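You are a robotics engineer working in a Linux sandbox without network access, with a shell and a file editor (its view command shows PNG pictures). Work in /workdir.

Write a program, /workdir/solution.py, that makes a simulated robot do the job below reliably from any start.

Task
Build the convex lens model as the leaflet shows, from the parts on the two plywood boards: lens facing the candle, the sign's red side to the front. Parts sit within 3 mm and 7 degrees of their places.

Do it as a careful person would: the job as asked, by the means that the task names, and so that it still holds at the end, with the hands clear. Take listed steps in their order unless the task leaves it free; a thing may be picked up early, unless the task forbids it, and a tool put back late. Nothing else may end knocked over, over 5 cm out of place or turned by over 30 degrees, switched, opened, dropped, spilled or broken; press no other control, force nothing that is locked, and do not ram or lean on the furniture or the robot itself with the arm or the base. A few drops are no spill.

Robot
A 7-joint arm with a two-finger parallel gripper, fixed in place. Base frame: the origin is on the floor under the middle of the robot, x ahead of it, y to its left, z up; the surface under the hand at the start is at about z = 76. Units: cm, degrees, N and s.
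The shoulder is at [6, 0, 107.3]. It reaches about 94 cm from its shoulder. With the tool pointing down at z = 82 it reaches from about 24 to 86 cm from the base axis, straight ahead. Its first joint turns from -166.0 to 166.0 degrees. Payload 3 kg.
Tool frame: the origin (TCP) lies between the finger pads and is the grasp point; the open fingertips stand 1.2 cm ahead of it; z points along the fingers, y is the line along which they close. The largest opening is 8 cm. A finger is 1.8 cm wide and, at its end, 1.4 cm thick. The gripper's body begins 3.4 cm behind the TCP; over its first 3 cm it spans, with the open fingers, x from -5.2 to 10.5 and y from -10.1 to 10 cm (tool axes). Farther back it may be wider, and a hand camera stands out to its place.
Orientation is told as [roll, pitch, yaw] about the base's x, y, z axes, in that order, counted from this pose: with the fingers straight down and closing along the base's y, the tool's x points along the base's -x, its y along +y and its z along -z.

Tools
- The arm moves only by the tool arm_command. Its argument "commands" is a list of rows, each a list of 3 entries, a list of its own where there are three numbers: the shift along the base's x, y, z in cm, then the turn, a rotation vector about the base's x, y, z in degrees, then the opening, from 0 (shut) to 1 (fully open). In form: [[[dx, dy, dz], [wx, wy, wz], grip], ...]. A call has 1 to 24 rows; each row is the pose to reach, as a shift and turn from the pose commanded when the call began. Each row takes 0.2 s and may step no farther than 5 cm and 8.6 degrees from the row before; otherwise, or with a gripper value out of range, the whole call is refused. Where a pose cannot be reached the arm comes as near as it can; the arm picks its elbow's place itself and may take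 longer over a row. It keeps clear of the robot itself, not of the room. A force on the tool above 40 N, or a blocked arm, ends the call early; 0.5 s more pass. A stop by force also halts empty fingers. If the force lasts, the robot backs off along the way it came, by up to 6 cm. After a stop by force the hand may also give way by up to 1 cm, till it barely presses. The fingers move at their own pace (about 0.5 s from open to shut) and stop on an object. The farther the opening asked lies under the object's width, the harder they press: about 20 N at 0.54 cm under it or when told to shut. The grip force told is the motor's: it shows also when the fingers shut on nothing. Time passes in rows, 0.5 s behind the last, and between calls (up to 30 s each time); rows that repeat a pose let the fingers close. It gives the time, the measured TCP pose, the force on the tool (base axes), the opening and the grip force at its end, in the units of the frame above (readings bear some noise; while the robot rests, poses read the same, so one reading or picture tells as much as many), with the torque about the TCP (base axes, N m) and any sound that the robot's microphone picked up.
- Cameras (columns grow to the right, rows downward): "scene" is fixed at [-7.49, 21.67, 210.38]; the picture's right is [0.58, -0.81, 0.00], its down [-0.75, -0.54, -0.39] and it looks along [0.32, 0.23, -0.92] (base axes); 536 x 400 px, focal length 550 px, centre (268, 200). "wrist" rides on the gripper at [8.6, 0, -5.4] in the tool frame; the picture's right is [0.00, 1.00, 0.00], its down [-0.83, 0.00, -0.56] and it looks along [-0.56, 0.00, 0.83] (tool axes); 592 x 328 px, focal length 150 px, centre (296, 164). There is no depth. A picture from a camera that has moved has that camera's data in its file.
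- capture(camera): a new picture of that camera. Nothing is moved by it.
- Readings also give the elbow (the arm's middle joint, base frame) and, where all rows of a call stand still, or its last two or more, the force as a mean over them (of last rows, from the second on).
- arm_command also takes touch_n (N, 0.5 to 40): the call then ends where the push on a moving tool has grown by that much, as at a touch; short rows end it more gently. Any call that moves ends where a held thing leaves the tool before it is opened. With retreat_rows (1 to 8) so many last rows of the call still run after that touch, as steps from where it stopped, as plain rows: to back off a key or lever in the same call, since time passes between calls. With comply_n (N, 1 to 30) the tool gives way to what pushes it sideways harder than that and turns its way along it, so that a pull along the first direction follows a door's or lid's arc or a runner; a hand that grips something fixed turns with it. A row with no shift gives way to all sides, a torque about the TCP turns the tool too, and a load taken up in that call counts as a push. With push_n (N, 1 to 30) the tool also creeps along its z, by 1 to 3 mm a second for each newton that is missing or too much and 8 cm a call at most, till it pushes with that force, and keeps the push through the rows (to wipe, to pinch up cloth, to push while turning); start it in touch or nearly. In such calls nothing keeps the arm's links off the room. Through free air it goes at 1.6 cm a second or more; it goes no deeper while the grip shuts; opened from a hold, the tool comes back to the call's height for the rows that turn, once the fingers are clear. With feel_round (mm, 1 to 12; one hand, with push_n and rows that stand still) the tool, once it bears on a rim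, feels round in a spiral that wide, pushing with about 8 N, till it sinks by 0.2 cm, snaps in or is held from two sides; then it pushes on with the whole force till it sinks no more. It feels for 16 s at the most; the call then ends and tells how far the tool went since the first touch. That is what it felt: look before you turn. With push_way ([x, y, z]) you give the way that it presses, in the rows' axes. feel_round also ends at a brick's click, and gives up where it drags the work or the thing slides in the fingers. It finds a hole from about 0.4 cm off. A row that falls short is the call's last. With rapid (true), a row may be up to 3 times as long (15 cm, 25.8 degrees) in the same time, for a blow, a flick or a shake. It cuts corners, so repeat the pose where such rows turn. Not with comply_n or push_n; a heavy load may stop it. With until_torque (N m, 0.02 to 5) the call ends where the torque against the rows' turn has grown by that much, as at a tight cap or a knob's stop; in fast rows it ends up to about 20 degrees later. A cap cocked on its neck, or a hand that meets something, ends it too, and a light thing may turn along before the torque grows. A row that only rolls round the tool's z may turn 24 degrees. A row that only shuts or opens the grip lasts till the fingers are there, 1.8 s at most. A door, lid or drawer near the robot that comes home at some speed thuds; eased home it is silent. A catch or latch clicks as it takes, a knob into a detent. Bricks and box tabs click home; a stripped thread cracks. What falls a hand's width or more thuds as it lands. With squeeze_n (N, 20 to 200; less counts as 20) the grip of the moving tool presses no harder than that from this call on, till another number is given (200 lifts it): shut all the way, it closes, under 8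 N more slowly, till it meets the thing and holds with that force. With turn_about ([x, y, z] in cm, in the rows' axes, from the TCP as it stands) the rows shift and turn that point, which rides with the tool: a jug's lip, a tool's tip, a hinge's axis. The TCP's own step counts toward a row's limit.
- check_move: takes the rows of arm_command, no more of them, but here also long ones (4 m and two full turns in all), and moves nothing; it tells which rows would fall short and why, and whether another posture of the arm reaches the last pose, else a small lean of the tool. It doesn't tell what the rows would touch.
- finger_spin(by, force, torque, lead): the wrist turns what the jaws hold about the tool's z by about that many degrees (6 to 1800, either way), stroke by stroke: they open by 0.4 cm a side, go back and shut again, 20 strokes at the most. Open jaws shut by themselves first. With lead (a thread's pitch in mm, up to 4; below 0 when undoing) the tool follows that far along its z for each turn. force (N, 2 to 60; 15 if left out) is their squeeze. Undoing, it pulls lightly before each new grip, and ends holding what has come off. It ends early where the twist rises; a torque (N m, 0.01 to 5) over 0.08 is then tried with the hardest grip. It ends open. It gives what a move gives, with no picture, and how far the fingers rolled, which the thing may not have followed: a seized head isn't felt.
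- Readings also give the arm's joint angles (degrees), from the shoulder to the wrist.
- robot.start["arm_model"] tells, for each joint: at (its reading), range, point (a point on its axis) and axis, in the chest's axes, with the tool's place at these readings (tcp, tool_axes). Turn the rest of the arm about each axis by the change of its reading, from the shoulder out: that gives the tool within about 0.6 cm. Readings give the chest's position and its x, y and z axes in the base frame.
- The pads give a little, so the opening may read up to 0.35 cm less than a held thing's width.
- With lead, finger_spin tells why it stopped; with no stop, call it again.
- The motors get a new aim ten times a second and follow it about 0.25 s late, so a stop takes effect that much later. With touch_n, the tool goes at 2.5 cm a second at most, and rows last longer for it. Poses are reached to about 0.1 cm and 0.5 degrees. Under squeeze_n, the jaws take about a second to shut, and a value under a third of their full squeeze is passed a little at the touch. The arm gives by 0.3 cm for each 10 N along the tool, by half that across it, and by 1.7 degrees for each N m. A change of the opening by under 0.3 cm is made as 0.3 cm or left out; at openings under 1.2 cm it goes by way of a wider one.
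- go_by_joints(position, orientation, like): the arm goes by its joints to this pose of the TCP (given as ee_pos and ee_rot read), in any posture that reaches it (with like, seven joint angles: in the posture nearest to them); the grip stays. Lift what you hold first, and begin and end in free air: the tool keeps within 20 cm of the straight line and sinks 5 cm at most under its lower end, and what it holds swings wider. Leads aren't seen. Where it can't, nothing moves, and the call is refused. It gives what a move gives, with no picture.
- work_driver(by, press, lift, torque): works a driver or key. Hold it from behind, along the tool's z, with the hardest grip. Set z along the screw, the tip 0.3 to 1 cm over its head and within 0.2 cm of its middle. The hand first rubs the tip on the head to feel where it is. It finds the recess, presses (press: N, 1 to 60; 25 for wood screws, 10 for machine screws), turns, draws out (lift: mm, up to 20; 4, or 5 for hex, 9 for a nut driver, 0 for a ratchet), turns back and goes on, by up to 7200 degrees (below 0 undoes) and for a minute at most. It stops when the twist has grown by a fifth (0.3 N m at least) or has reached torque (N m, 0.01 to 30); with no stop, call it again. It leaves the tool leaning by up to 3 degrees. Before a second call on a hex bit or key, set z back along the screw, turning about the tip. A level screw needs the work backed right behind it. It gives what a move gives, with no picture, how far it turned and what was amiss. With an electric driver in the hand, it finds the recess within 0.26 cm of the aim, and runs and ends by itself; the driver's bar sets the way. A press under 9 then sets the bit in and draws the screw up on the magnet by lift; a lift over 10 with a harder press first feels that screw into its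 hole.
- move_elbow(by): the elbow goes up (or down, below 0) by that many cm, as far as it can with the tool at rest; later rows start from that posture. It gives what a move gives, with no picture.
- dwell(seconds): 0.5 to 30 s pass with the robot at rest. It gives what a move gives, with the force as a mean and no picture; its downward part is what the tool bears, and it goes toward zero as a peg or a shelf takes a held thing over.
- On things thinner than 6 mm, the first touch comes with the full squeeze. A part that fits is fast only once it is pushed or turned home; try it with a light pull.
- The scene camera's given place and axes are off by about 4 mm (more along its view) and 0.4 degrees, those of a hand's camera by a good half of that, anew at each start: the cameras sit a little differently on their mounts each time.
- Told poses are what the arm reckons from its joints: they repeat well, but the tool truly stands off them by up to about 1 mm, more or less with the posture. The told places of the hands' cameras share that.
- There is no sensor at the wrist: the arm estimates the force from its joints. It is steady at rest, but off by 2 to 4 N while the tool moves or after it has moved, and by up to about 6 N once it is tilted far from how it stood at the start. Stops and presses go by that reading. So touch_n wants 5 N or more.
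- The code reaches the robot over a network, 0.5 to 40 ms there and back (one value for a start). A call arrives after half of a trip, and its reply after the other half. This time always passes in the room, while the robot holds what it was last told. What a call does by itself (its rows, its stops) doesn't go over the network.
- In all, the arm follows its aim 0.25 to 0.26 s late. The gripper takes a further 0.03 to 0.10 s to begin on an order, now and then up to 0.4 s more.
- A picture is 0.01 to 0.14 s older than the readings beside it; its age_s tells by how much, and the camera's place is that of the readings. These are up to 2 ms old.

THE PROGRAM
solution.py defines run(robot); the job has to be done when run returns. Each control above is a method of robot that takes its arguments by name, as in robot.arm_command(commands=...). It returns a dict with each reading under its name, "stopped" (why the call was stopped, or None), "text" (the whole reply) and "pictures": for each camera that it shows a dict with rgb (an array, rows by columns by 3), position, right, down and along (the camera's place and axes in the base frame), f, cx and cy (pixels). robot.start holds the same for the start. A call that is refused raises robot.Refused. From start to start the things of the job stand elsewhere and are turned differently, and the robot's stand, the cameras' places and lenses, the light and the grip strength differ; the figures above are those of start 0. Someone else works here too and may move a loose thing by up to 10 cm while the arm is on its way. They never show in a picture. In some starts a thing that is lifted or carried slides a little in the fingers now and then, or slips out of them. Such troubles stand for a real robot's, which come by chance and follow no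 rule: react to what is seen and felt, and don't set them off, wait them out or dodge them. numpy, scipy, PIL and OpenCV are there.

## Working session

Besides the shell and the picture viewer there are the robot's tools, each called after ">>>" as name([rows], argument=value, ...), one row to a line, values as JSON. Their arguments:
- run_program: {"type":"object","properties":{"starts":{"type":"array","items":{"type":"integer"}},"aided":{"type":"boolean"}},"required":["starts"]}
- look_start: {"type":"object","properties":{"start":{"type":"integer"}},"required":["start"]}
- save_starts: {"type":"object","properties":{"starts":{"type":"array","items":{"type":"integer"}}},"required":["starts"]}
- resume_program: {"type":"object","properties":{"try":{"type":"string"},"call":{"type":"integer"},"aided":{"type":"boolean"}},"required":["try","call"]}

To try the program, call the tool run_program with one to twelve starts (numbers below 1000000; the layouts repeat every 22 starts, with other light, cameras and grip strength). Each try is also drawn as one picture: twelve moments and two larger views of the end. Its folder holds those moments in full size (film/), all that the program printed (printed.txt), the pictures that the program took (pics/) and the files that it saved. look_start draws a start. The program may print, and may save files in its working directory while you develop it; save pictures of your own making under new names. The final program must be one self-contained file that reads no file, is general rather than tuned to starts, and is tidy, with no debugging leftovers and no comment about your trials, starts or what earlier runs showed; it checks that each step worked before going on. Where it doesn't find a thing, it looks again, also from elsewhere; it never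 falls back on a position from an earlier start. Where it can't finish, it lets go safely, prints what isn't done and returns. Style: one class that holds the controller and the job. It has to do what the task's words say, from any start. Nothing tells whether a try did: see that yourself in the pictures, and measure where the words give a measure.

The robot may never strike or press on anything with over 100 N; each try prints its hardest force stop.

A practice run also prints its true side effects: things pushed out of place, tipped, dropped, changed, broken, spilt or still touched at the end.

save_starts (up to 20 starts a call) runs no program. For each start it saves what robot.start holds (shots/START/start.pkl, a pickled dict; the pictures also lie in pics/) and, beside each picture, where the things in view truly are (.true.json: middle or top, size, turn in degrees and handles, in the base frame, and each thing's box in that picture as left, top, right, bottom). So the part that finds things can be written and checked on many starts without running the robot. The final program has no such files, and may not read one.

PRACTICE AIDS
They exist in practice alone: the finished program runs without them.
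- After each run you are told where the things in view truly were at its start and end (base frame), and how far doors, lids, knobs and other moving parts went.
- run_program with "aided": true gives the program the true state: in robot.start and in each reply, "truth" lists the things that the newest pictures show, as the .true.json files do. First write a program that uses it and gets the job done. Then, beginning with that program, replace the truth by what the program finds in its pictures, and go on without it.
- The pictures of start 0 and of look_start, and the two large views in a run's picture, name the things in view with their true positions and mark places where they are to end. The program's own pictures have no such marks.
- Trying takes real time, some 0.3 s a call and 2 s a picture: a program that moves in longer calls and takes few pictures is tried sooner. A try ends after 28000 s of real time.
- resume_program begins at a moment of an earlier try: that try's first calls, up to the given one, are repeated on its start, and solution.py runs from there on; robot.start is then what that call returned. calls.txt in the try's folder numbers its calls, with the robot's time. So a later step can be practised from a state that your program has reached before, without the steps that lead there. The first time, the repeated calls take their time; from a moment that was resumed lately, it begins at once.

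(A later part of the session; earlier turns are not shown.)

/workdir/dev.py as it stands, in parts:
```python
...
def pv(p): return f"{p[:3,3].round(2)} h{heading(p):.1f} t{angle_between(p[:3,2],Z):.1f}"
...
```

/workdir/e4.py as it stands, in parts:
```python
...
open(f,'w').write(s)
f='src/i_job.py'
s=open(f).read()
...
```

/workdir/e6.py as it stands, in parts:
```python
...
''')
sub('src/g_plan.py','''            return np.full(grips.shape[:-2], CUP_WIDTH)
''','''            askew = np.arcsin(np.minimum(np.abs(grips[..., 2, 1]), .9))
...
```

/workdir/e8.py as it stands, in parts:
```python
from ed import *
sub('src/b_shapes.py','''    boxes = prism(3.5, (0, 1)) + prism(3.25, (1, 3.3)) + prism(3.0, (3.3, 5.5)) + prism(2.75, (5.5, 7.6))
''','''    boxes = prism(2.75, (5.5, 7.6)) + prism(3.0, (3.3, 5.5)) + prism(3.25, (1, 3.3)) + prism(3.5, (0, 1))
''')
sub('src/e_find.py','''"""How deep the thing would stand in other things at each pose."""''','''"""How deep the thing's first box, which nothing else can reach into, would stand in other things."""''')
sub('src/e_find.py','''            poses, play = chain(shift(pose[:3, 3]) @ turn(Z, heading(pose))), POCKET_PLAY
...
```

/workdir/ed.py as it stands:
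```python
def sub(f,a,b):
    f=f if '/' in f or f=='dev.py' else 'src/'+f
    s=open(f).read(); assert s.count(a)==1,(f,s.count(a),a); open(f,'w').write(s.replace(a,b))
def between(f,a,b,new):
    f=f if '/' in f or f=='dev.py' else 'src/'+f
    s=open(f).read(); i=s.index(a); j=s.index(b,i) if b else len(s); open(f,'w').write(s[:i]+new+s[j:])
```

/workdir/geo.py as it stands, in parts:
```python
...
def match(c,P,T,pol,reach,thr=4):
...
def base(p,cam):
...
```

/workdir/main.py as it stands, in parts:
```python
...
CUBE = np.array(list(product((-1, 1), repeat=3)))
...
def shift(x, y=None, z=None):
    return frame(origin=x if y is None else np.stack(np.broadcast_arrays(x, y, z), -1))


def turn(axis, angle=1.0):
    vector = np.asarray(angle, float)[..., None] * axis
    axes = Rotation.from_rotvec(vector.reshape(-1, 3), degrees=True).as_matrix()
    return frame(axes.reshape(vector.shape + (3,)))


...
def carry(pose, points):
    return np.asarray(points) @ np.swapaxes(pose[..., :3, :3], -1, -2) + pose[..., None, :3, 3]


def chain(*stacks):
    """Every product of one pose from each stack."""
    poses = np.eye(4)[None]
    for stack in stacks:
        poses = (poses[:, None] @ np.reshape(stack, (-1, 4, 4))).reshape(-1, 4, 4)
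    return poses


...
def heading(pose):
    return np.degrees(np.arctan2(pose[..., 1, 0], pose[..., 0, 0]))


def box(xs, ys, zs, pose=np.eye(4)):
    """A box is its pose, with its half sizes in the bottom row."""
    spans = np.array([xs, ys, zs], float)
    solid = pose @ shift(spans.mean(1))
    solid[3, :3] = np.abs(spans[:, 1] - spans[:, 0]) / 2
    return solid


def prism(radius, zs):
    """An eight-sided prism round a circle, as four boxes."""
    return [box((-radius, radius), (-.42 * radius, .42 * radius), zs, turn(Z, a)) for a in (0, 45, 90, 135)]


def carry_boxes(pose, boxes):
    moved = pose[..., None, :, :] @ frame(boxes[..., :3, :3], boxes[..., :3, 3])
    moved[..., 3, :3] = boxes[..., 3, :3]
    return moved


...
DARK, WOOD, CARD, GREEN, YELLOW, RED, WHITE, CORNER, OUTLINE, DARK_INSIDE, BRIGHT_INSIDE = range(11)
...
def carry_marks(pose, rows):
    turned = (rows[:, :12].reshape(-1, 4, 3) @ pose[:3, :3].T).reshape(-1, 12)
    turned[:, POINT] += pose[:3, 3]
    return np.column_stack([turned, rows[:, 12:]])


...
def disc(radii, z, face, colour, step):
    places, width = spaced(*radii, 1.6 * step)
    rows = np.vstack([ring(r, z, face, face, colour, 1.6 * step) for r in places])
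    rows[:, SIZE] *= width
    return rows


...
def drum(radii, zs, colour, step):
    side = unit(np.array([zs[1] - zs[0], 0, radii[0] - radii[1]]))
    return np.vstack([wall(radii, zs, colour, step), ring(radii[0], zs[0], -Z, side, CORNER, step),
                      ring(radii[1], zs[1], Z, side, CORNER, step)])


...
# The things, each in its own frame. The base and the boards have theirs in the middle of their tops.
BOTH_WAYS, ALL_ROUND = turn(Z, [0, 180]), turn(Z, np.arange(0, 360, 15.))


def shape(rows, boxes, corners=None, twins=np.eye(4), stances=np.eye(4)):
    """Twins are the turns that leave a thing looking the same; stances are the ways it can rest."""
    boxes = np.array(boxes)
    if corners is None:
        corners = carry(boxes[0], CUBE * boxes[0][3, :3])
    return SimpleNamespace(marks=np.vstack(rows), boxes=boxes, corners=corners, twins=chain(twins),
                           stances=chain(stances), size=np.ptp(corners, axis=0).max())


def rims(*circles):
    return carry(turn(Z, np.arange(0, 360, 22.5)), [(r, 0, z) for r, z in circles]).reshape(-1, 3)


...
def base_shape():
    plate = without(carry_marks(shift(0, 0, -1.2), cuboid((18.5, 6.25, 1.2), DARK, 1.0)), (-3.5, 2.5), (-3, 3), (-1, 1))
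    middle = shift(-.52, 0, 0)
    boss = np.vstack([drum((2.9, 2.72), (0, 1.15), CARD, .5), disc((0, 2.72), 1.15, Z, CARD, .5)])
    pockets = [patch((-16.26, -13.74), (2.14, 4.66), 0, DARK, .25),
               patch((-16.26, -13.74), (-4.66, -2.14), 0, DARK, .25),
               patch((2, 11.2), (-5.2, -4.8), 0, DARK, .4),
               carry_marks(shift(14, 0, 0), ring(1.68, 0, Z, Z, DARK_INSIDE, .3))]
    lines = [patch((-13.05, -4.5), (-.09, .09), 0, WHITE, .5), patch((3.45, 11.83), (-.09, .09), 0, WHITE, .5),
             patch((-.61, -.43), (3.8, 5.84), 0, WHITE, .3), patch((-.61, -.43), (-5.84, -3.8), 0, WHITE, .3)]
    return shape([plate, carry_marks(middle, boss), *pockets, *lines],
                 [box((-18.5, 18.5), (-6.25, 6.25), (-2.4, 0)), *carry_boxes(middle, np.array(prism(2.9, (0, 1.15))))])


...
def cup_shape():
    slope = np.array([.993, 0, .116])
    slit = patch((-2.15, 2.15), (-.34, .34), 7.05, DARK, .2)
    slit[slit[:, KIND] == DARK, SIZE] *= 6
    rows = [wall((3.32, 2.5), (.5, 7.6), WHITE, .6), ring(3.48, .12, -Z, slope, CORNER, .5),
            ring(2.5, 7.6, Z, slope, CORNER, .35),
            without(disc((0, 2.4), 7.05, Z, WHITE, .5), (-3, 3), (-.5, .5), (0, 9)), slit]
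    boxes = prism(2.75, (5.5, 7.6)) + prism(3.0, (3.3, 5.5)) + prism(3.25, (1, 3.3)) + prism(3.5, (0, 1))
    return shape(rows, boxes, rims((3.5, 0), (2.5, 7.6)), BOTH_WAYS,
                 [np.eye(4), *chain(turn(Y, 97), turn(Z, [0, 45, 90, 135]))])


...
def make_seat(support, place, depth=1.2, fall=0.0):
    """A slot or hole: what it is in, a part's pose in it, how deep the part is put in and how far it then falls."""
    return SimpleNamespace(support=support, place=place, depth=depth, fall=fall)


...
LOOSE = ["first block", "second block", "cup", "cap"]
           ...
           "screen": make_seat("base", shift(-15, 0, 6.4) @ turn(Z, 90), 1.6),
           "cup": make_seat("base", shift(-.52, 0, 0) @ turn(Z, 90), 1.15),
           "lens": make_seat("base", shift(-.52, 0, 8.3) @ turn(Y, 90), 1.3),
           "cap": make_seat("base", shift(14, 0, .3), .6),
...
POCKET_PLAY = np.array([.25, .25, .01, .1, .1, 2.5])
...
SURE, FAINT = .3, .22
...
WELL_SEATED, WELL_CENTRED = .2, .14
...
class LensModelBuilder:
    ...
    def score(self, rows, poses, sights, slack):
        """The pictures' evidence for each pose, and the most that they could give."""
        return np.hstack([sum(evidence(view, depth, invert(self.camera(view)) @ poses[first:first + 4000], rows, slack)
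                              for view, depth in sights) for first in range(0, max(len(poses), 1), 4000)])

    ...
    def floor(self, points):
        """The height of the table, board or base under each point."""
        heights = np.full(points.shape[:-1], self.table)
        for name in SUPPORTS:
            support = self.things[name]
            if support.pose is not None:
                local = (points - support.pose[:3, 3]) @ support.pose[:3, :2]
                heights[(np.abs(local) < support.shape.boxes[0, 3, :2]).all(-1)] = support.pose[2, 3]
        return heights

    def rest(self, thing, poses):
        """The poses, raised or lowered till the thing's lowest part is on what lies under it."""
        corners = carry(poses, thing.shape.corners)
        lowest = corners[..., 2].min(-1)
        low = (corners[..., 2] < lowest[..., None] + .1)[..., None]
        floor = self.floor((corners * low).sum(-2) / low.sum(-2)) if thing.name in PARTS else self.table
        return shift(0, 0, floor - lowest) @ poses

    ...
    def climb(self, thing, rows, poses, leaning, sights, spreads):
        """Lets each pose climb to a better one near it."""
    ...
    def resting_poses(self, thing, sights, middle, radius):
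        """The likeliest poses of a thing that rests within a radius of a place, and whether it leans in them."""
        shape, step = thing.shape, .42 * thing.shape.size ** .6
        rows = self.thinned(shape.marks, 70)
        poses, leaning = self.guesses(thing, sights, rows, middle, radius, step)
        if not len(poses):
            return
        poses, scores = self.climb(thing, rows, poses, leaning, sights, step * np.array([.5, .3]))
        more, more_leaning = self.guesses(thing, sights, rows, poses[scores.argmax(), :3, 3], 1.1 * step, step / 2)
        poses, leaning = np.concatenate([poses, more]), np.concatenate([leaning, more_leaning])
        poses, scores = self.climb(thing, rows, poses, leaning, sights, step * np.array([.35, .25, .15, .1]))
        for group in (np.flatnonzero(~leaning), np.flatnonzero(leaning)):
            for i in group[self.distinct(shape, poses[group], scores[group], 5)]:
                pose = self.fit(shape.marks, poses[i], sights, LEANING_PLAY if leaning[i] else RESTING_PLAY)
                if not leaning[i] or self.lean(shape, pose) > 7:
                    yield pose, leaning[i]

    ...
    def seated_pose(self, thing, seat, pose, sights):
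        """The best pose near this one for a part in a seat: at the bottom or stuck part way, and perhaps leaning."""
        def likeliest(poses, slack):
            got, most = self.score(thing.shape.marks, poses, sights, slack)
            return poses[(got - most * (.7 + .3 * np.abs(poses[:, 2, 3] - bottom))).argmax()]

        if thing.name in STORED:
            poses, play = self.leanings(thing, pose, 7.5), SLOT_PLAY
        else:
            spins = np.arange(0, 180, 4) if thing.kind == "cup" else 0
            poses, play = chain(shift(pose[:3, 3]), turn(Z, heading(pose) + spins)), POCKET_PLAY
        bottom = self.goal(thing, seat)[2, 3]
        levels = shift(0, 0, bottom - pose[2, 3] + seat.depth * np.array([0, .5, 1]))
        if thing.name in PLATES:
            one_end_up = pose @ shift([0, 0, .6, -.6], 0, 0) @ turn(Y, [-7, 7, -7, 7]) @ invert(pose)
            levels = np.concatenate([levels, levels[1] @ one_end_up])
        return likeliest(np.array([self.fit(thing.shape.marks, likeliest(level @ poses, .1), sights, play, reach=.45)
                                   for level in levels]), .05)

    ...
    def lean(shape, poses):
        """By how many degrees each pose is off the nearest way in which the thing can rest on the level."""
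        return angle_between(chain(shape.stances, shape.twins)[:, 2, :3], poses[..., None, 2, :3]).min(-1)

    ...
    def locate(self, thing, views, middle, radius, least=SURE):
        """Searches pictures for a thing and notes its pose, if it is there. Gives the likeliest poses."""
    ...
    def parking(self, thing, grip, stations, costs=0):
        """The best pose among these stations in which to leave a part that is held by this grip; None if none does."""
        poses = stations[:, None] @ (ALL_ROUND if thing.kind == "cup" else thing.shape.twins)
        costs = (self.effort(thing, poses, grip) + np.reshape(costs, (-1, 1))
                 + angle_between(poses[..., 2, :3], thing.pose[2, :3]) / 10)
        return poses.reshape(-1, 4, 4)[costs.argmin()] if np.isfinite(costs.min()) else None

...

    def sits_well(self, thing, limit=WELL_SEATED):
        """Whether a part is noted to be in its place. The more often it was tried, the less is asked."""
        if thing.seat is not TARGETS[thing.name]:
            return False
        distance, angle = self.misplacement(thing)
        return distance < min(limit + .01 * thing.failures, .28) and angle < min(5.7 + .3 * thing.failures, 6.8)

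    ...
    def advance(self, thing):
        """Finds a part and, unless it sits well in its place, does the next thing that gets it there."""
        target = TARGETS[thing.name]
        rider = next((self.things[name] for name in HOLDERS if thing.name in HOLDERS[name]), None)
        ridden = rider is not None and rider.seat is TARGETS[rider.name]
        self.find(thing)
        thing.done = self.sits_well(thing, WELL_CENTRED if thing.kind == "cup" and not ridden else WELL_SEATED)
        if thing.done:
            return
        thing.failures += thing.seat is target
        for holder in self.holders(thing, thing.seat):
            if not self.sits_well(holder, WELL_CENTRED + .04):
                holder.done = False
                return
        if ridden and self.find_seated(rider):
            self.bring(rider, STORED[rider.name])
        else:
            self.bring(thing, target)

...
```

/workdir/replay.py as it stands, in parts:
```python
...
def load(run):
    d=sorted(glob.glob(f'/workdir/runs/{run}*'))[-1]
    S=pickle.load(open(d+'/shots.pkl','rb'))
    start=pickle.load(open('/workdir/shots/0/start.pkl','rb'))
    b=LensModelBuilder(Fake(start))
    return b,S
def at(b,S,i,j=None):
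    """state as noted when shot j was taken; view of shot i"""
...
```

>>> run_program(starts=[1023,1036,1039,1040,1041,1042,1043,1044,1045,1046,1047,1048], aided=true)

```text
start 1023: the program ran to its end; ended at 371 s after 146 calls; force stops 0; side effects: none; picture: runs/036_start1023/film.png
truly, at the start (base frame, cm): lens model base middle [32.4, 49.2, 77.8], turned -52.0 degrees; slotted block middle [18.8, 68.2, 79.2], turned -25.0 degrees; slotted block middle [2.3, 75.7, 79.2], turned -27.0 degrees; white screen board middle [14.3, 76.3, 82.1], turned -41.0 degrees; red title sign middle [10.8, 72.3, 78.9], turned -41.0 degrees; slit paper cup middle [63.1, 30.6, 80.8], turned -159.0 degrees; round glass lens middle [48.2, 24.7, 78.9], turned -144.0 degrees; green bottle cap middle [55.7, 21.2, 78.5], turned 43.0 degrees; yellow candle middle [52.9, 17.0, 80.0], turned 126.0 degrees; lens parts board middle [54.0, 24.0, 76.8], turned -54.0 degrees
truly, at the end (base frame, cm): lens model base middle [32.4, 49.2, 77.8], turned -52.0 degrees; slotted block middle [18.8, 68.2, 79.2], turned -25.0 degrees; slotted block middle [2.3, 75.7, 79.2], turned -27.0 degrees; white screen board middle [14.3, 76.3, 82.1], turned -41.0 degrees; red title sign middle [10.8, 72.3, 78.9], turned -41.0 degrees; slit paper cup middle [32.1, 49.6, 82.2], turned 37.0 degrees; round glass lens middle [48.2, 24.7, 78.9], turned -144.0 degrees; green bottle cap middle [55.7, 21.2, 78.5], turned 43.0 degrees; yellow candle middle [52.9, 17.0, 80.0], turned 126.0 degrees
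truly, parts that move: lighter trigger slides from 0 (shut) to 8 (open) mm: -0 at the start, -0 to -0 on the way, -0 at the end
The model is built.

start 1036: the program ran to its end; ended at 1250 s after 325 calls; force stops 0; side effects: none; picture: runs/036_start1036/film.png
truly, at the start (base frame, cm): lens model base middle [35.9, 62.4, 77.8], turned -42.0 degrees; slotted block middle [-3.4, 82.9, 77.2], turned -105.0 degrees; slotted block middle [8.8, 72.5, 79.2], turned -45.0 degrees; white screen board middle [14.3, 83.0, 82.1], turned -45.0 degrees; red title sign middle [10.6, 79.2, 78.9], turned -45.0 degrees; slit paper cup middle [58.2, 44.1, 81.4], turned 40.0 degrees; round glass lens middle [51.5, 39.0, 78.9], turned -140.0 degrees; green bottle cap middle [51.2, 32.7, 78.5], turned 170.0 degrees; yellow candle middle [56.9, 31.8, 80.0], turned 130.0 degrees
truly, at the end (base frame, cm): lens model base middle [35.9, 62.4, 77.8], turned -42.0 degrees; slotted block middle [-3.4, 82.9, 77.2], turned -105.0 degrees; slotted block middle [8.8, 72.5, 79.2], turned -45.0 degrees; white screen board middle [14.3, 83.0, 82.1], turned -45.0 degrees; red title sign middle [10.6, 79.2, 78.9], turned -45.0 degrees; slit paper cup middle [35.5, 62.7, 82.2], turned -137.0 degrees; round glass lens middle [51.5, 39.0, 78.9], turned -140.0 degrees; green bottle cap middle [51.2, 32.7, 78.5], turned 170.0 degrees; yellow candle middle [56.9, 31.8, 80.0], turned 130.0 degrees
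truly, parts that move: lighter trigger slides from 0 (shut) to 8 (open) mm: -0 at the start, -0 to -0 on the way, -0 at the end; matchbox tray slides from 0 (shut) to 98 (open) mm: 0 at the start, 0 to 0 on the way, 0 at the end
The model is built.

start 1039: the program ran to its end; ended at 352 s after 142 calls; force stops 0; side effects: none; picture: runs/036_start1039/film.png
truly, at the start (base frame, cm): lens model base middle [29.9, 62.5, 77.8], turned -48.0 degrees; slotted block middle [-6.2, 76.1, 79.2], turned -4.0 degrees; slotted block middle [6.1, 72.8, 79.2], turned -166.0 degrees; white screen board middle [6.5, 84.0, 82.1], turned -40.0 degrees; red title sign middle [3.1, 79.9, 78.9], turned -40.0 degrees; slit paper cup middle [56.5, 32.8, 81.4], turned -38.0 degrees; round glass lens middle [42.4, 30.8, 78.9], turned -140.0 degrees; green bottle cap middle [37.9, 32.2, 78.5], turned 5.0 degrees; yellow candle middle [47.7, 23.4, 80.0], turned 130.0 degrees
truly, at the end (base frame, cm): lens model base middle [29.9, 62.5, 77.8], turned -48.0 degrees; slotted block middle [-6.2, 76.1, 79.2], turned -4.0 degrees; slotted block middle [6.1, 72.8, 79.2], turned -166.0 degrees; white screen board middle [6.5, 84.0, 82.1], turned -40.0 degrees; red title sign middle [3.1, 79.9, 78.9], turned -40.0 degrees; slit paper cup middle [29.5, 62.9, 82.2], turned -138.0 degrees; round glass lens middle [29.6, 63.0, 86.7], turned -139.0 degrees; green bottle cap middle [37.9, 32.2, 78.5], turned 5.0 degrees; yellow candle middle [47.7, 23.4, 80.0], turned 130.0 degrees
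truly, parts that move: lighter trigger slides from 0 (shut) to 8 (open) mm: -0 at the start, -0 to -0 on the way, -0 at the end
The model is built.

start 1040: the program ran to its end; ended at 346 s after 145 calls; force stops 0; side effects: none; picture: runs/036_start1040/film.png
truly, at the start (base frame, cm): lens model base middle [40.7, 49.6, 77.8], turned 161.0 degrees; slotted block middle [22.3, 69.8, 79.2], turned -108.0 degrees; slotted block middle [10.4, 70.8, 79.2], turned -20.0 degrees; white screen board middle [20.0, 80.7, 82.1], turned -45.0 degrees; red title sign middle [16.3, 77.0, 78.9], turned -45.0 degrees; slit paper cup middle [66.5, 34.5, 81.4], turned 40.0 degrees; round glass lens middle [59.8, 29.5, 78.9], turned -140.0 degrees; green bottle cap middle [61.7, 25.0, 78.5], turned 166.0 degrees; yellow candle middle [65.1, 22.2, 80.0], turned 130.0 degrees; lens parts board middle [65.7, 29.3, 76.8], turned -50.0 degrees
truly, at the end (base frame, cm): lens model base middle [40.7, 49.6, 77.8], turned 161.0 degrees; slotted block middle [22.3, 69.8, 79.2], turned -108.0 degrees; slotted block middle [10.4, 70.8, 79.2], turned -20.0 degrees; white screen board middle [20.0, 80.7, 82.1], turned -45.0 degrees; red title sign middle [16.3, 77.0, 78.9], turned -45.0 degrees; slit paper cup middle [41.2, 49.5, 82.2], turned 71.0 degrees; round glass lens middle [41.1, 49.5, 86.7], turned 71.0 degrees; green bottle cap middle [61.7, 25.0, 78.5], turned 166.0 degrees; yellow candle middle [65.1, 22.2, 80.0], turned 130.0 degrees
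truly, parts that move: lighter trigger slides from 0 (shut) to 8 (open) mm: -0 at the start, -0 to -0 on the way, -0 at the end
The model is built.

start 1041: the program ran to its end; ended at 336 s after 129 calls; force stops 0; side effects: none; picture: runs/036_start1041/film.png
truly, at the start (base frame, cm): lens model base middle [38.7, 55.1, 77.8], turned -57.0 degrees; slotted block middle [3.8, 79.2, 79.2], turned 23.0 degrees; slotted block middle [22.9, 76.4, 77.2], turned 9.0 degrees; white screen board middle [12.7, 77.4, 82.1], turned -40.0 degrees; red title sign middle [9.2, 73.4, 78.9], turned -40.0 degrees; slit paper cup middle [59.7, 32.7, 81.4], turned 10.0 degrees; round glass lens middle [50.8, 27.4, 78.9], turned -147.0 degrees; green bottle cap middle [59.8, 15.5, 77.6], turned 59.0 degrees; yellow candle middle [55.2, 19.4, 80.0], turned 123.0 degrees; screen parts board middle [8.9, 73.0, 76.8], turned -40.0 degrees
truly, at the end (base frame, cm): lens model base middle [38.7, 55.1, 77.8], turned -57.0 degrees; slotted block middle [3.8, 79.2, 79.2], turned 23.0 degrees; slotted block middle [22.9, 76.4, 77.2], turned 9.0 degrees; white screen board middle [12.7, 77.4, 82.1], turned -40.0 degrees; red title sign middle [9.2, 73.4, 78.9], turned -40.0 degrees; slit paper cup middle [38.4, 55.5, 82.2], turned -147.0 degrees; round glass lens middle [38.4, 55.4, 86.7], turned 32.0 degrees; green bottle cap middle [59.8, 15.5, 77.6], turned 59.0 degrees; yellow candle middle [55.1, 19.5, 80.0], turned 123.0 degrees
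truly, parts that move: lighter trigger slides from 0 (shut) to 8 (open) mm: -0 at the start, -0 to -0 on the way, -0 at the end; matchbox tray slides from 0 (shut) to 98 (open) mm: 0 at the start, 0 to 0 on the way, 0 at the end
The model is built.

start 1042: the program ran to its end; ended at 316 s after 129 calls; force stops 0; side effects: none; picture: runs/036_start1042/film.png
truly, at the start (base frame, cm): lens model base middle [38.4, 48.2, 77.8], turned -34.0 degrees; slotted block middle [4.3, 64.0, 79.2], turned -44.0 degrees; slotted block middle [10.0, 52.3, 77.2], turned -110.0 degrees; white screen board middle [9.9, 69.7, 82.1], turned -44.0 degrees; red title sign middle [6.2, 65.9, 78.9], turned -44.0 degrees; slit paper cup middle [59.5, 27.1, 81.4], turned -10.0 degrees; round glass lens middle [51.4, 21.3, 78.9], turned -145.0 degrees; green bottle cap middle [61.0, 16.9, 78.5], turned 125.0 degrees; yellow candle middle [56.1, 13.5, 80.0], turned 125.0 degrees; screen parts board middle [5.9, 65.5, 76.8], turned -44.0 degrees; lighter trigger middle [12.2, 85.2, 77.0], slid to -0.0 (shut 0.0, open 0.8); gas lighter middle [13.5, 84.4, 77.0], turned -45.0 degrees; candle middle [34.6, 82.7, 80.4], turned -25.0 degrees
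truly, at the end (base frame, cm): lens model base middle [38.4, 48.2, 77.8], turned -34.0 degrees; slotted block middle [4.3, 64.0, 79.2], turned -44.0 degrees; slotted block middle [10.0, 52.3, 77.2], turned -110.0 degrees; white screen board middle [9.9, 69.7, 82.1], turned -44.0 degrees; red title sign middle [6.2, 65.9, 78.9], turned -44.0 degrees; slit paper cup middle [38.0, 48.5, 82.2], turned -124.0 degrees; round glass lens middle [38.0, 48.4, 86.7], turned 56.0 degrees; green bottle cap middle [61.0, 16.9, 78.5], turned 125.0 degrees; yellow candle middle [56.1, 13.5, 80.0], turned 125.0 degrees
truly, parts that move: lighter trigger slides from 0 (shut) to 8 (open) mm: -0 at the start, -0 to -0 on the way, -0 at the end
The model is built.

start 1043: the program ran to its end; ended at 450 s after 183 calls; force stops 0; side effects: none; picture: runs/036_start1043/film.png
truly, at the start (base frame, cm): lens model base middle [42.3, 53.5, 77.8], turned -46.0 degrees; slotted block middle [13.4, 82.4, 79.2], turned -73.0 degrees; slotted block middle [17.4, 67.3, 79.2], turned -41.0 degrees; white screen board middle [24.0, 82.2, 82.1], turned -53.0 degrees; red title sign middle [19.7, 79.0, 78.9], turned -53.0 degrees; slit paper cup middle [74.3, 27.0, 81.4], turned -80.0 degrees; round glass lens middle [58.8, 28.8, 78.9], turned -132.0 degrees; green bottle cap middle [55.4, 30.8, 78.5], turned 65.0 degrees; yellow candle middle [65.1, 22.3, 80.0], turned 138.0 degrees; lens parts board middle [64.7, 29.4, 76.8], turned -42.0 degrees; lens model leaflet middle [76.4, 54.0, 90.8], turned -44.0 degrees
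truly, at the end (base frame, cm): lens model base middle [42.3, 53.5, 77.8], turned -46.0 degrees; slotted block middle [13.4, 82.4, 79.2], turned -73.0 degrees; slotted block middle [17.4, 67.3, 79.2], turned -41.0 degrees; white screen board middle [24.0, 82.2, 82.1], turned -53.0 degrees; red title sign middle [19.7, 79.0, 78.9], turned -53.0 degrees; slit paper cup middle [41.9, 53.8, 82.2], turned -136.0 degrees; round glass lens middle [41.9, 53.8, 86.7], turned 44.0 degrees; green bottle cap middle [51.9, 43.4, 78.7], turned 162.0 degrees; yellow candle middle [65.1, 22.3, 80.0], turned 138.0 degrees
truly, parts that move: lighter trigger slides from 0 (shut) to 8 (open) mm: -0 at the start, -0 to -0 on the way, -0 at the end
The model is built.

start 1044: the program ran to its end; ended at 912 s after 290 calls; force stops 0; side effects: none; picture: runs/036_start1044/film.png
truly, at the start (base frame, cm): lens model base middle [43.3, 65.0, 77.8], turned -47.0 degrees; slotted block middle [6.4, 76.4, 79.2], turned -173.0 degrees; slotted block middle [11.4, 69.3, 77.2], turned 57.0 degrees; white screen board middle [17.7, 86.3, 82.1], turned -37.0 degrees; red title sign middle [14.5, 82.0, 78.9], turned -37.0 degrees; slit paper cup middle [59.8, 41.3, 81.4], turned 64.0 degrees; round glass lens middle [52.8, 32.8, 78.9], turned -130.0 degrees; green bottle cap middle [70.3, 38.6, 77.5], turned 141.0 degrees; yellow candle middle [59.3, 26.5, 80.0], turned 140.0 degrees; lens parts board middle [58.6, 33.6, 76.8], turned -40.0 degrees
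truly, at the end (base frame, cm): lens model base middle [43.3, 65.0, 77.8], turned -47.0 degrees; slotted block middle [6.4, 76.4, 79.2], turned -173.0 degrees; slotted block middle [11.4, 69.3, 77.2], turned 57.0 degrees; white screen board middle [17.7, 86.3, 82.1], turned -37.0 degrees; red title sign middle [14.5, 82.0, 78.9], turned -37.0 degrees; slit paper cup middle [43.0, 65.5, 82.2], turned -137.0 degrees; round glass lens middle [43.0, 65.5, 86.7], turned -137.0 degrees; green bottle cap middle [70.3, 38.6, 77.5], turned 141.0 degrees; yellow candle middle [59.3, 26.5, 80.0], turned 140.0 degrees
truly, parts that move: lighter trigger slides from 0 (shut) to 8 (open) mm: -0 at the start, -0 to -0 on the way, -0 at the end
The model is built.

start 1045: the program ran to its end; ended at 538 s after 203 calls; force stops 0; side effects: none; picture: runs/036_start1045/film.png
truly, at the start (base frame, cm): lens model base middle [32.4, 49.2, 77.8], turned -52.0 degrees; slotted block middle [18.8, 68.2, 79.2], turned -25.0 degrees; slotted block middle [2.3, 75.7, 79.2], turned -27.0 degrees; white screen board middle [14.3, 76.3, 82.1], turned -41.0 degrees; red title sign middle [10.8, 72.3, 78.9], turned -41.0 degrees; slit paper cup middle [63.1, 30.6, 80.8], turned -159.0 degrees; round glass lens middle [48.2, 24.7, 78.9], turned -144.0 degrees; green bottle cap middle [55.7, 21.2, 78.5], turned 43.0 degrees; yellow candle middle [52.9, 17.0, 80.0], turned 126.0 degrees; lens parts board middle [54.0, 24.0, 76.8], turned -54.0 degrees; lens model leaflet middle [66.6, 55.4, 90.8], turned -47.0 degrees
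truly, at the end (base frame, cm): lens model base middle [32.4, 49.2, 77.8], turned -52.0 degrees; slotted block middle [18.8, 68.2, 79.2], turned -25.0 degrees; slotted block middle [2.3, 75.7, 79.2], turned -27.0 degrees; white screen board middle [14.3, 76.3, 82.1], turned -41.0 degrees; red title sign middle [10.8, 72.3, 78.9], turned -41.0 degrees; slit paper cup middle [32.1, 49.5, 82.2], turned -142.0 degrees; round glass lens middle [32.2, 49.5, 86.7], turned -143.0 degrees; green bottle cap middle [55.6, 21.2, 78.5], turned 43.0 degrees; yellow candle middle [52.9, 17.0, 80.0], turned 126.0 degrees
truly, parts that move: lighter trigger slides from 0 (shut) to 8 (open) mm: -0 at the start, -0 to -0 on the way, -0 at the end
The model is built.

start 1046: the program ran to its end; ended at 275 s after 109 calls; force stops 0; side effects: none; picture: runs/036_start1046/film.png
truly, at the start (base frame, cm): lens model base middle [28.8, 51.5, 77.8], turned -44.0 degrees; slotted block middle [7.5, 65.6, 77.2], turned -37.0 degrees; slotted block middle [-0.3, 66.6, 79.2], turned -53.0 degrees; white screen board middle [4.7, 81.1, 82.1], turned -44.0 degrees; red title sign middle [1.1, 77.3, 78.9], turned -44.0 degrees; slit paper cup middle [50.7, 37.4, 81.4], turned 17.0 degrees; round glass lens middle [42.5, 27.3, 78.9], turned -129.0 degrees; green bottle cap middle [34.9, 24.0, 77.5], turned 137.0 degrees; yellow candle middle [49.0, 21.0, 80.0], turned 141.0 degrees; lens parts board middle [48.4, 28.1, 76.8], turned -39.0 degrees
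truly, at the end (base frame, cm): lens model base middle [28.8, 51.5, 77.8], turned -44.0 degrees; slotted block middle [7.5, 65.6, 77.2], turned -37.0 degrees; slotted block middle [-0.3, 66.6, 79.2], turned -53.0 degrees; white screen board middle [4.7, 81.1, 82.1], turned -44.0 degrees; red title sign middle [1.1, 77.3, 78.9], turned -44.0 degrees; slit paper cup middle [28.4, 51.9, 82.2], turned 45.0 degrees; round glass lens middle [28.5, 51.8, 86.7], turned 50.0 degrees; green bottle cap middle [34.9, 24.0, 77.5], turned 137.0 degrees; yellow candle middle [49.0, 21.1, 80.0], turned 140.0 degrees
truly, parts that move: lighter trigger slides from 0 (shut) to 8 (open) mm: -0 at the start, -0 to -0 on the way, -0 at the end; matchbox tray slides from 0 (shut) to 98 (open) mm: 0 at the start, 0 to 0 on the way, 0 at the end
The model is built.

start 1047: the program ran to its end; ended at 510 s after 203 calls; force stops 0; side effects: none; picture: runs/036_start1047/film.png
truly, at the start (base frame, cm): lens model base middle [32.3, 55.4, 77.8], turned -60.0 degrees; slotted block middle [10.5, 68.2, 79.2], turned -46.0 degrees; slotted block middle [17.5, 77.4, 77.2], turned 129.0 degrees; white screen board middle [9.0, 78.8, 82.1], turned -52.0 degrees; red title sign middle [4.8, 75.6, 78.9], turned -52.0 degrees; slit paper cup middle [60.4, 32.3, 81.4], turned 13.0 degrees; round glass lens middle [46.0, 27.6, 78.9], turned -127.0 degrees; green bottle cap middle [54.0, 25.4, 78.5], turned 145.0 degrees; yellow candle middle [52.8, 21.7, 80.0], turned 143.0 degrees; lens parts board middle [51.8, 28.7, 76.8], turned -37.0 degrees; lens model leaflet middle [63.6, 63.5, 90.8], turned -46.0 degrees
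truly, at the end (base frame, cm): lens model base middle [32.3, 55.4, 77.8], turned -60.0 degrees; slotted block middle [10.5, 68.2, 79.2], turned -46.0 degrees; slotted block middle [17.5, 77.4, 77.2], turned 129.0 degrees; white screen board middle [9.0, 78.8, 82.1], turned -52.0 degrees; red title sign middle [4.8, 75.6, 78.9], turned -52.0 degrees; slit paper cup middle [31.9, 55.9, 82.2], turned 30.0 degrees; round glass lens middle [31.8, 55.9, 86.7], turned 30.0 degrees; green bottle cap middle [54.0, 25.4, 78.5], turned 145.0 degrees; yellow candle middle [52.8, 21.7, 80.0], turned 143.0 degrees
truly, parts that move: lighter trigger slides from 0 (shut) to 8 (open) mm: -0 at the start, -0 to -0 on the way, -0 at the end; matchbox tray slides from 0 (shut) to 98 (open) mm: 0 at the start, 0 to 0 on the way, 0 at the end
The model is built.

start 1048: the program ran to its end; ended at 368 s after 153 calls; force stops 0; side effects: none; picture: runs/036_start1048/film.png
truly, at the start (base frame, cm): lens model base middle [47.4, 57.4, 77.8], turned -34.0 degrees; slotted block middle [28.6, 73.4, 79.2], turned 132.0 degrees; slotted block middle [11.2, 79.5, 79.2], turned -111.0 degrees; white screen board middle [23.7, 81.3, 82.1], turned -39.0 degrees; red title sign middle [20.4, 77.2, 78.9], turned -39.0 degrees; slit paper cup middle [66.7, 37.6, 81.4], turned -62.0 degrees; round glass lens middle [58.3, 29.9, 78.9], turned -139.0 degrees; green bottle cap middle [70.1, 25.6, 78.5], turned -144.0 degrees; yellow candle middle [63.7, 22.7, 80.0], turned 131.0 degrees; lens parts board middle [64.2, 29.7, 76.8], turned -49.0 degrees
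truly, at the end (base frame, cm): lens model base middle [47.4, 57.4, 77.8], turned -34.0 degrees; slotted block middle [28.6, 73.4, 79.2], turned 132.0 degrees; slotted block middle [11.2, 79.5, 79.2], turned -111.0 degrees; white screen board middle [23.7, 81.3, 82.1], turned -39.0 degrees; red title sign middle [20.4, 77.2, 78.9], turned -39.0 degrees; slit paper cup middle [47.0, 57.7, 82.2], turned -124.0 degrees; round glass lens middle [46.9, 57.8, 86.7], turned 46.0 degrees; green bottle cap middle [70.1, 25.6, 78.5], turned -144.0 degrees; yellow candle middle [63.7, 22.7, 80.0], turned 131.0 degrees; lens parts board middle [64.2, 29.7, 76.8], turned -49.0 degrees
truly, parts that move: lighter trigger slides from 0 (shut) to 8 (open) mm: -0 at the start, -0 to -0 on the way, -0 at the end
The model is built.
```

```bash
cd /workdir && for s in 1036 1044; do echo == $s; sed -n '/DROPPED/,$p' runs/036_start$s/log.txt | grep -E "PLAN|TROUBLE|picked|sag|STOP|SCOUT|INSPECT|DROP|LOWER" | cut -c1-150 | head -48; done
```

```text
== 1036
155 DROPPED cup [55.48 54.74 81.52] h-150.2 t55.9
155 TROUBLE emulated drop
164 SCOUT cup [58.39 56.9  79.4 ] h162.3 t74.6 true [([54.7, 57.3, 80.2], -101.0, 77)]
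199 SCOUT cup [58.28 56.84 79.34] h-92.2 t76.6 true [([54.7, 57.3, 80.2], -101.0, 77)]
228 SCOUT cup [58.34 56.88 79.39] h-104.3 t75.3 true [([54.7, 57.3, 80.2], -101.0, 77)]
251 SCOUT cup [58.18 57.02 79.23] h-25.6 t72.1 true [([54.7, 57.3, 80.2], -101.0, 77)]
314 SCOUT cup [32.47 74.32 81.93] h-121.3 t94.5 true [([54.7, 57.3, 80.2], -101.0, 77)]
419 SCOUT cup [32.47 74.32 81.93] h-121.3 t94.5 true [([54.7, 57.3, 80.2], -101.0, 77)]
419 TROUBLE the cup wasn't found
521 SCOUT cup [32.47 74.32 81.93] h-121.3 t94.5 true [([54.7, 57.3, 80.2], -101.0, 77)]
521 TROUBLE the cup wasn't found
626 SCOUT cup [32.47 74.32 81.93] h-121.3 t94.5 true [([54.7, 57.3, 80.2], -101.0, 77)]
626 TROUBLE the cup wasn't found
728 SCOUT cup [32.47 74.32 81.93] h-121.3 t94.5 true [([54.7, 57.3, 80.2], -101.0, 77)]
728 TROUBLE the cup wasn't found
828 SCOUT cup [32.47 74.32 81.93] h-121.3 t94.5 true [([54.7, 57.3, 80.2], -101.0, 77)]
828 TROUBLE the cup wasn't found
932 SCOUT cup [32.47 74.32 81.93] h-121.3 t94.5 true [([54.7, 57.3, 80.2], -101.0, 77)]
932 TROUBLE the cup wasn't found
1020 SCOUT cup [34.93 51.14 81.94] h95.7 t97.0 true [([54.7, 57.3, 80.2], -101.0, 77)]
1135 SCOUT cup [36.02 46.88 79.52] h154.6 t94.1 true [([54.7, 57.3, 80.2], -101.0, 77)]
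1176 SCOUT cup [51.95 60.05 79.47] h-96.3 t73.1 true [([54.7, 57.3, 80.2], -101.0, 77)]
1196 PLAN cup [57.96 56.44 79.62] h-104.4 t75.3 tool tilt 18.0 grip [-0. -0.  7.] station None
1209    STOP stopped in row 5: the held thing left the too [1.3, 0.3, 1.1] None w 4.93
1210  picked w 4.93 4.3
1231    STOP stopped in row 16: touch;'s line, as far alon [-0.3, 0.3, 2.5] None w 5.31
1231  LOWER cup from d[ 0.3 -0.7 13.3]mm r[0.2 0.1 0. ] -> d[1.2 0.5 3. ]mm r[-0.1  0.1  0.1] left 0.30 F [0.5 0.3 1.1]
1245 INSPECT cup True [0.03 4.42] [-0.01 -0.03  0.  ]
== 1044
142 DROPPED cup [48.32 59.91 82.73] h-176.5 t0.3
142 TROUBLE emulated drop
150 SCOUT cup [50.06 57.7  78.43] h-11.6 t0.0 true [([50.1, 57.7, 82.2], 168.0, 0)]
169 PLAN cup [50.06 57.68 78.43] h-11.4 t0.1 tool tilt 0.0 grip [-0. -0.  7.] station None
182  picked w 5.02 5.7
190 DROPPED cup [45.77 62.52 82.97] h-88.7 t0.4
190 TROUBLE emulated drop
219 SCOUT cup [47.14 61.73 79.12] h-75.6 t9.5 true [([47.4, 61.2, 82.8], 104.0, 12)]
264 SCOUT cup [46.81 61.71 79.13] h104.3 t11.7 true [([47.4, 61.2, 82.8], 104.0, 12)]
294 SCOUT cup [46.88 60.12 78.99] h105.6 t9.8 true [([47.4, 61.2, 82.8], 104.0, 12)]
314 TROUBLE the cup wasn't made out
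347 SCOUT cup [65.88 62.67 79.46] h-51.0 t97.0 true [([47.4, 61.2, 82.8], 104.0, 12)]
383 SCOUT cup [46.68 61.66 78.38] h120.8 t0.0 true [([47.4, 61.2, 82.8], 104.0, 12)]
423 SCOUT cup [56.07 46.64 77.3 ] h109.8 t21.0 true [([47.5, 61.1, 82.8], 105.0, 12)]
531 SCOUT cup [56.07 46.64 77.3 ] h109.8 t21.0 true [([47.5, 61.1, 82.8], 105.0, 12)]
531 TROUBLE the cup wasn't found
643 SCOUT cup [56.07 46.64 77.3 ] h109.8 t21.0 true [([47.5, 61.1, 82.8], 105.0, 12)]
643 TROUBLE the cup wasn't found
733 SCOUT cup [48.12 57.15 80.98] h-157.7 t53.2 true [([47.5, 61.1, 82.8], 105.0, 12)]
753 PLAN cup [46.91 61.77 79.18] h-75.4 t12.0 tool tilt 10.0 grip [-0. -0.  7.] station None
770  picked w 5.02 6.5
792  LOWER cup from d[ 0.4  0.4 12.9]mm r[-0.   0.1 -0. ] -> d[ 0.5 -0.3  0.7]mm r[ 0.5 -0.1  0.1] left 0.07 F [-1.9 -1.8  4.5]
804 INSPECT cup True [0.11 0.39] [0.01 0.11 0.  ]
813 PLAN lens [52.67 32.82 78.93] h-39.0 t90.3 tool tilt 45.0 grip [ 0.8 -0.8 -0. ] station None
827  picked w 0.6 32.6
854  LOWER lens from d[-0.6 -0.1 14.8]mm r[ 0.1 -0.1 -0.2] -> d[-0.3  0.1 -1.1]mm r[ 0.1 -0.1 -0.2] left -0.11 F [0.5 0.1 1.3]
864 INSPECT lens False [0.25 2.03] [-0.    0.25 -0.  ]
864 INSPECT cup True [0.14 0.15] [0.02 0.14 0.01]
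864 PLAN lens [43.06 65.59 86.7 ] h-48.4 t88.9 tool tilt 1.0 grip [ 1.1 -0.   0. ] station None
880  picked w 0.62 24.8
898  LOWER lens from d[ 1.1 -0.4 15.2]mm r[-0.2  0.   0. ] -> d[ 0.6 -0.6 -1.7]mm r[-0.2  0.   0. ] left -0.17 F [ 0.1 -0.4  0.9]
908 INSPECT lens True [0.1 0.7] [0.09 0.05 0.  ]
```

```bash
cd /workdir && cat > e10.py <<'E'
from ed import *
between('b_shapes.py','def shape(rows','def rims(','''def shape(rows, boxes, corners=None, twins=np.eye(4), stances=np.eye(4), spins=None):
    """Twins are the turns that keep a thing's look, spins those that keep its outline, stances the ways it can rest."""
    boxes = np.array(boxes)
    if corners is None:
        corners = carry(boxes[0], CUBE * boxes[0][3, :3])
    return SimpleNamespace(marks=np.vstack(rows), boxes=boxes, corners=corners, size=np.ptp(corners, axis=0).max(),
                           twins=chain(twins), spins=chain(twins if spins is None else spins), stances=chain(stances))


''')
sub('b_shapes.py','''[np.eye(4), *chain(turn(Y, 97), turn(Z, [0, 45, 90, 135]))])''','''[np.eye(4), *chain(turn(Y, 97), turn(Z, [0, 45, 90, 135]))], turn(Z, np.arange(0, 360, 4.)))''')
sub('b_shapes.py','''BOTH_WAYS, ALL_ROUND = turn(Z, [0, 180]), turn(Z, np.arange(0, 360, 15.))
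''','''BOTH_WAYS, ALL_ROUND = turn(Z, [0, 180]), turn(Z, np.arange(0, 360, 15.))
BOSS, BOSS_RADIUS, BOSS_HEIGHT = shift(-.52, 0, 0), 2.9, 1.15
''')
sub('b_shapes.py','''    middle = shift(-.52, 0, 0)
    boss = np.vstack([drum((2.9, 2.72), (0, 1.15), CARD, .5), disc((0, 2.72), 1.15, Z, CARD, .5)])
''','''    boss = np.vstack([drum((BOSS_RADIUS, 2.72), (0, BOSS_HEIGHT), CARD, .5), disc((0, 2.72), BOSS_HEIGHT, Z, CARD, .5)])
''')
sub('b_shapes.py','''    return shape([plate, carry_marks(middle, boss), *pockets, *lines],
                 [box((-18.5, 18.5), (-6.25, 6.25), (-2.4, 0)), *carry_boxes(middle, np.array(prism(2.9, (0, 1.15))))])
''','''    boxes = [box((-18.5, 18.5), (-6.25, 6.25), (-2.4, 0)),
             *carry_boxes(BOSS, np.array(prism(BOSS_RADIUS, (0, BOSS_HEIGHT))))]
    return shape([plate, carry_marks(BOSS, boss), *pockets, *lines], boxes)
''')
sub('b_shapes.py','make_seat("base", shift(-.52, 0, 0) @ turn(Z, 90), 1.15)','make_seat("base", BOSS @ turn(Z, 90), BOSS_HEIGHT)')
sub('b_shapes.py','make_seat("base", shift(-.52, 0, 8.3) @ turn(Y, 90), 1.3)','make_seat("base", BOSS @ shift(0, 0, 8.3) @ turn(Y, 90), 1.3)')
sub('e_find.py','''            spins = np.arange(0, 180, 4) if thing.kind == "cup" else 0
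            poses, play = chain(shift(pose[:3, 3]), turn(Z, heading(pose) + spins)), POCKET_PLAY
''','''            poses, play = shift(pose[:3, 3]) @ turn(Z, heading(pose)) @ thing.shape.spins, POCKET_PLAY
''')
sub('g_plan.py','(ALL_ROUND if thing.kind == "cup" else thing.shape.twins)','thing.shape.spins')
sub('e_find.py','''        """The height of the table, board or base under each point."""''','''        """The height of the table, board, base or boss under each point."""''')
sub('e_find.py','''= support.pose[2, 3]
        return heights
''','''= support.pose[2, 3]
        if self.base.pose is not None:
            heights[np.linalg.norm(points[..., :2] - (self.base.pose @ BOSS)[:2, 3], axis=-1) < BOSS_RADIUS] += BOSS_HEIGHT
        return heights
''')
sub('e_find.py','''        poses, scores = self.climb(thing, rows, poses, leaning, sights, step * np.array([.35''','''        if thing.name in LOOSE and thing.pose is not None:
            noted = thing.pose @ shape.spins
            poses = np.concatenate([poses, noted[self.score(rows, noted, sights, .1)[0].argmax(), None]])
            leaning = np.append(leaning, self.lean(shape, thing.pose) > 7)
        poses, scores = self.climb(thing, rows, poses, leaning, sights, step * np.array([.35''')
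sub('i_job.py','def sits_well(self, thing, limit=WELL_SEATED):','def sits_well(self, thing, limit=WELL_SEATED, degrees=5.7):')
sub('i_job.py','min(5.7 + .3 * thing.failures, 6.8)','min(degrees + .3 * thing.failures, 6.8)')
sub('i_job.py','''        thing.done = self.sits_well(thing, WELL_CENTRED if thing.kind == "cup" and not ridden else WELL_SEATED)
''','''        bare_cup = thing.kind == "cup" and not ridden
        thing.done = self.sits_well(thing, WELL_CENTRED, 2.5) if bare_cup else self.sits_well(thing)
''')
E
python3 e10.py && sed -i 's/^            heights\[np.linalg.norm(points\[..., :2\] - (self.base.pose @ BOSS)\[:2, 3\], axis=-1) < BOSS_RADIUS\] += BOSS_HEIGHT/            aside = points[..., :2] - (self.base.pose @ BOSS)[:2, 3]\n            heights[np.linalg.norm(aside, axis=-1) < BOSS_RADIUS] += BOSS_HEIGHT/' src/e_find.py && ./build.sh && awk 'length>120' main.py; cat > t34.py <<'E'
from replay import *
import re
# replays each logged locate of a thing with the present code
run,name,t0,t1=sys.argv[1],sys.argv[2],float(sys.argv[3]),float(sys.argv[4])
b,S=load(run); t=b.things[name]
for l in open(f'runs/{run}/log.txt'):
    m=re.match(rf'(\d+)  locate {name} (\[.*?\]) (\S+) (.*)',l)
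    if m and t0<=int(m.group(1))<=t1:
        ids=eval(m.group(2)); V=[at(b,S,i,ids[-1]) for i in ids]; b.held=None; r=float(m.group(3))
        f=b.locate(t,V,t.pose[:3,3],r,FAINT if r>20 else SURE)
        print(m.group(1),ids,r,'was',m.group(4)[:42],'| now',[(pv(x.pose),f'{x.got:.2f}/{x.most:.2f}') for x in f[:1]],flush=True)
E
export OMP_NUM_THREADS=1; (python3 t34.py 036_start1036 cup 156 320 > v/o0.txt 2>&1 & python3 t34.py 036_start1044 cup 191 430 > v/o1.txt 2>&1; wait); cat v/o0.txt v/o1.txt
```

```text
164 [16, 17] 28.0 was [58.39 56.9  79.4 ] h162.3 t74.6 seat0 ['0 | now [('[58.4  56.89 79.42] h-59.2 t74.7', '0.43/0.66')]
178 [18] 12.0 was [61.23 54.25 76.06] h125.2 t0.0 seat0 ['0. | now [('[58.38 56.91 79.34] h-112.8 t74.2', '0.26/0.28')]
182 [18, 19] 2.5 was None [] | now [('[58.25 56.88 79.44] h-109.9 t77.2', '0.44/0.58')]
182 [19] 12.0 was [54.83 60.21 79.34] h-5.6 t83.3 seat0 ['0. | now [('[58.39 56.86 79.38] h-102.0 t74.5', '0.20/0.24')]
189 [19, 20] 2.5 was None [] | now []
189 [20] 12.0 was None [] | now []
199 [21, 22] 28.0 was [58.28 56.84 79.34] h-92.2 t76.6 seat0 ['0 | now [('[58.32 56.88 79.45] h-95.1 t78.3', '0.48/0.80')]
212 [23] 12.0 was [62.86 55.81 76.07] h127.1 t0.0 seat0 ['0. | now [('[58.4  56.88 79.36] h-58.0 t74.2', '0.22/0.25')]
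217 [23, 24] 2.5 was None [] | now []
217 [24] 12.0 was None [] | now [('[52.14 50.17 79.87] h61.6 t45.6', '0.15/0.48')]
228 [25, 26] 28.0 was [58.34 56.88 79.39] h-104.3 t75.3 seat0 [' | now [('[58.36 56.85 79.4 ] h-100.5 t75.1', '0.50/0.90')]
239 [27] 12.0 was None [] | now [('[58.36 56.7  79.63] h-107.7 t77.3', '0.17/0.37')]
251 [28, 29] 28.0 was [58.18 57.02 79.23] h-25.6 t72.1 seat0 ['0 | now [('[58.55 56.85 79.52] h87.6 t77.3', '0.46/0.65')]
264 [30] 12.0 was None [] | now [('[58.38 56.93 79.44] h151.6 t74.3', '0.24/0.29')]
272 [31, 32] 28.0 was None [] | now [('[58.25 57.04 79.3 ] h-83.6 t73.1', '0.48/0.65')]
290 [33, 34] 28.0 was None [] | now [('[58.45 56.89 79.41] h118.4 t75.1', '0.48/0.65')]
314 [35, 36] 28.0 was [32.47 74.32 81.93] h-121.3 t94.5 seat0 [' | now []
198 [23, 24] 28.0 was None [] | now [('[46.68 61.65 79.18] h104.4 t12.2', '0.99/1.30')]
219 [25, 26] 28.0 was [47.14 61.73 79.12] h-75.6 t9.5 seat0 ['0. | now [('[46.76 61.65 79.17] h104.0 t11.5', '0.79/1.20')]
233 [27] 12.0 was [42.64 62.37 80.79] h95.7 t46.9 seat0 ['0. | now [('[46.88 61.64 79.26] h104.4 t11.8', '0.46/0.62')]
238 [27, 28] 2.5 was None [] | now [('[46.79 61.76 79.14] h103.8 t11.8', '0.80/1.20')]
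238 [28] 12.0 was [41.83 59.59 79.84] h142.5 t33.6 seat0 ['0 | now [('[46.68 61.81 79.25] h104.2 t12.1', '0.41/0.58')]
245 [28, 29] 2.5 was None [] | now []
245 [29] 12.0 was [48.74 65.57 80.95] h-72.4 t43.6 seat0 ['0 | now [('[46.97 61.63 79.05] h104.1 t10.2', '0.31/0.52')]
253 [29, 30] 2.5 was None [] | now [('[46.73 61.7  79.14] h104.2 t12.2', '0.75/1.15')]
253 [30] 12.0 was None [] | now [('[46.77 61.83 79.22] h103.9 t12.4', '0.48/0.63')]
264 [31, 32] 28.0 was [46.81 61.71 79.13] h104.3 t11.7 seat0 ['0 | now [('[46.82 61.72 79.13] h104.2 t11.7', '0.92/1.27')]
278 [33] 12.0 was [47.32 61.71 78.4 ] h109.1 t0.0 seat0 ['0. | now [('[46.86 61.59 79.33] h104.2 t12.1', '0.45/0.62')]
284 [33, 34] 2.5 was None [] | now [('[46.78 61.79 79.18] h104.0 t12.2', '0.81/1.20')]
284 [34] 12.0 was None [] | now [('[46.76 61.8  79.19] h103.9 t12.5', '0.41/0.58')]
294 [35, 36] 28.0 was [46.88 60.12 78.99] h105.6 t9.8 seat0 ['0. | now [('[46.79 61.54 79.15] h103.9 t11.3', '0.88/1.27')]
307 [37] 12.0 was [50.82 69.92 78.95] h-52.8 t55.4 seat0 ['0 | now [('[46.74 61.56 79.23] h104.1 t12.1', '0.50/0.63')]
314 [37, 38] 2.5 was None [] | now []
314 [38] 12.0 was [46.71 61.52 78.43] h117.5 t0.0 seat0 ['0. | now [('[46.88 61.75 79.15] h103.6 t11.9', '0.51/0.60')]
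321 [39] 12.0 was [47.25 62.73 79.46] h-79.7 t18.5 seat0 ['0 | now [('[46.87 61.59 79.31] h104.2 t11.9', '0.44/0.60')]
327 [39, 40] 2.5 was None [] | now [('[46.82 61.77 79.2 ] h104.0 t12.0', '0.85/1.22')]
327 [40] 12.0 was [44.14 52.08 79.03] h128.8 t59.4 seat0 ['0 | now [('[46.79 61.79 79.21] h103.9 t12.4', '0.48/0.62')]
334 [40, 41] 2.5 was None [] | now []
334 [41] 12.0 was None [] | now [('[46.79 61.58 79.14] h103.8 t11.4', '0.26/0.46')]
347 [42, 43] 28.0 was [65.88 62.67 79.46] h-51.0 t97.0 seat0 ['0 | now [('[46.78 61.6  79.18] h103.8 t11.4', '0.57/0.93')]
362 [44] 12.0 was None [] | now []
383 [45, 46] 28.0 was [46.68 61.66 78.38] h120.8 t0.0 seat0 ['0. | now [('[46.81 61.63 79.15] h104.9 t10.9', '0.55/0.83')]
395 [47] 12.0 was [51.64 68.26 78.7 ] h-55.7 t49.5 seat0 ['0 | now [('[46.7  61.6  79.22] h104.5 t12.3', '0.48/0.62')]
403 [47, 48] 2.5 was None [] | now []
403 [48] 12.0 was [44.93 59.87 81.41] h107.8 t53.9 seat0 ['0 | now [('[45.09 59.55 81.41] h110.0 t53.6', '0.40/0.50')]
410 [48, 49] 2.5 was None [] | now []
410 [49] 12.0 was None [] | now [('[46.87 61.76 79.27] h104.7 t11.8', '0.42/0.58')]
423 [50, 51] 28.0 was [56.07 46.64 77.3 ] h109.8 t21.0 seat0 ['0 | now [('[46.88 61.57 79.21] h104.8 t12.1', '0.70/1.01')]
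```

```bash
cd /workdir
python3 - <<'E'
import json,numpy as np
r=np.random.default_rng(5); h={}
for s in range(1049,1061): h[str(s)]={"fling":{n:[round(float(r.uniform(.15,.95)),2)] for n in ("first block","second block","cup","cap")}}
json.dump(h,open('/workdir/hooks.json','w'))
E
```

```text
(no output)
```

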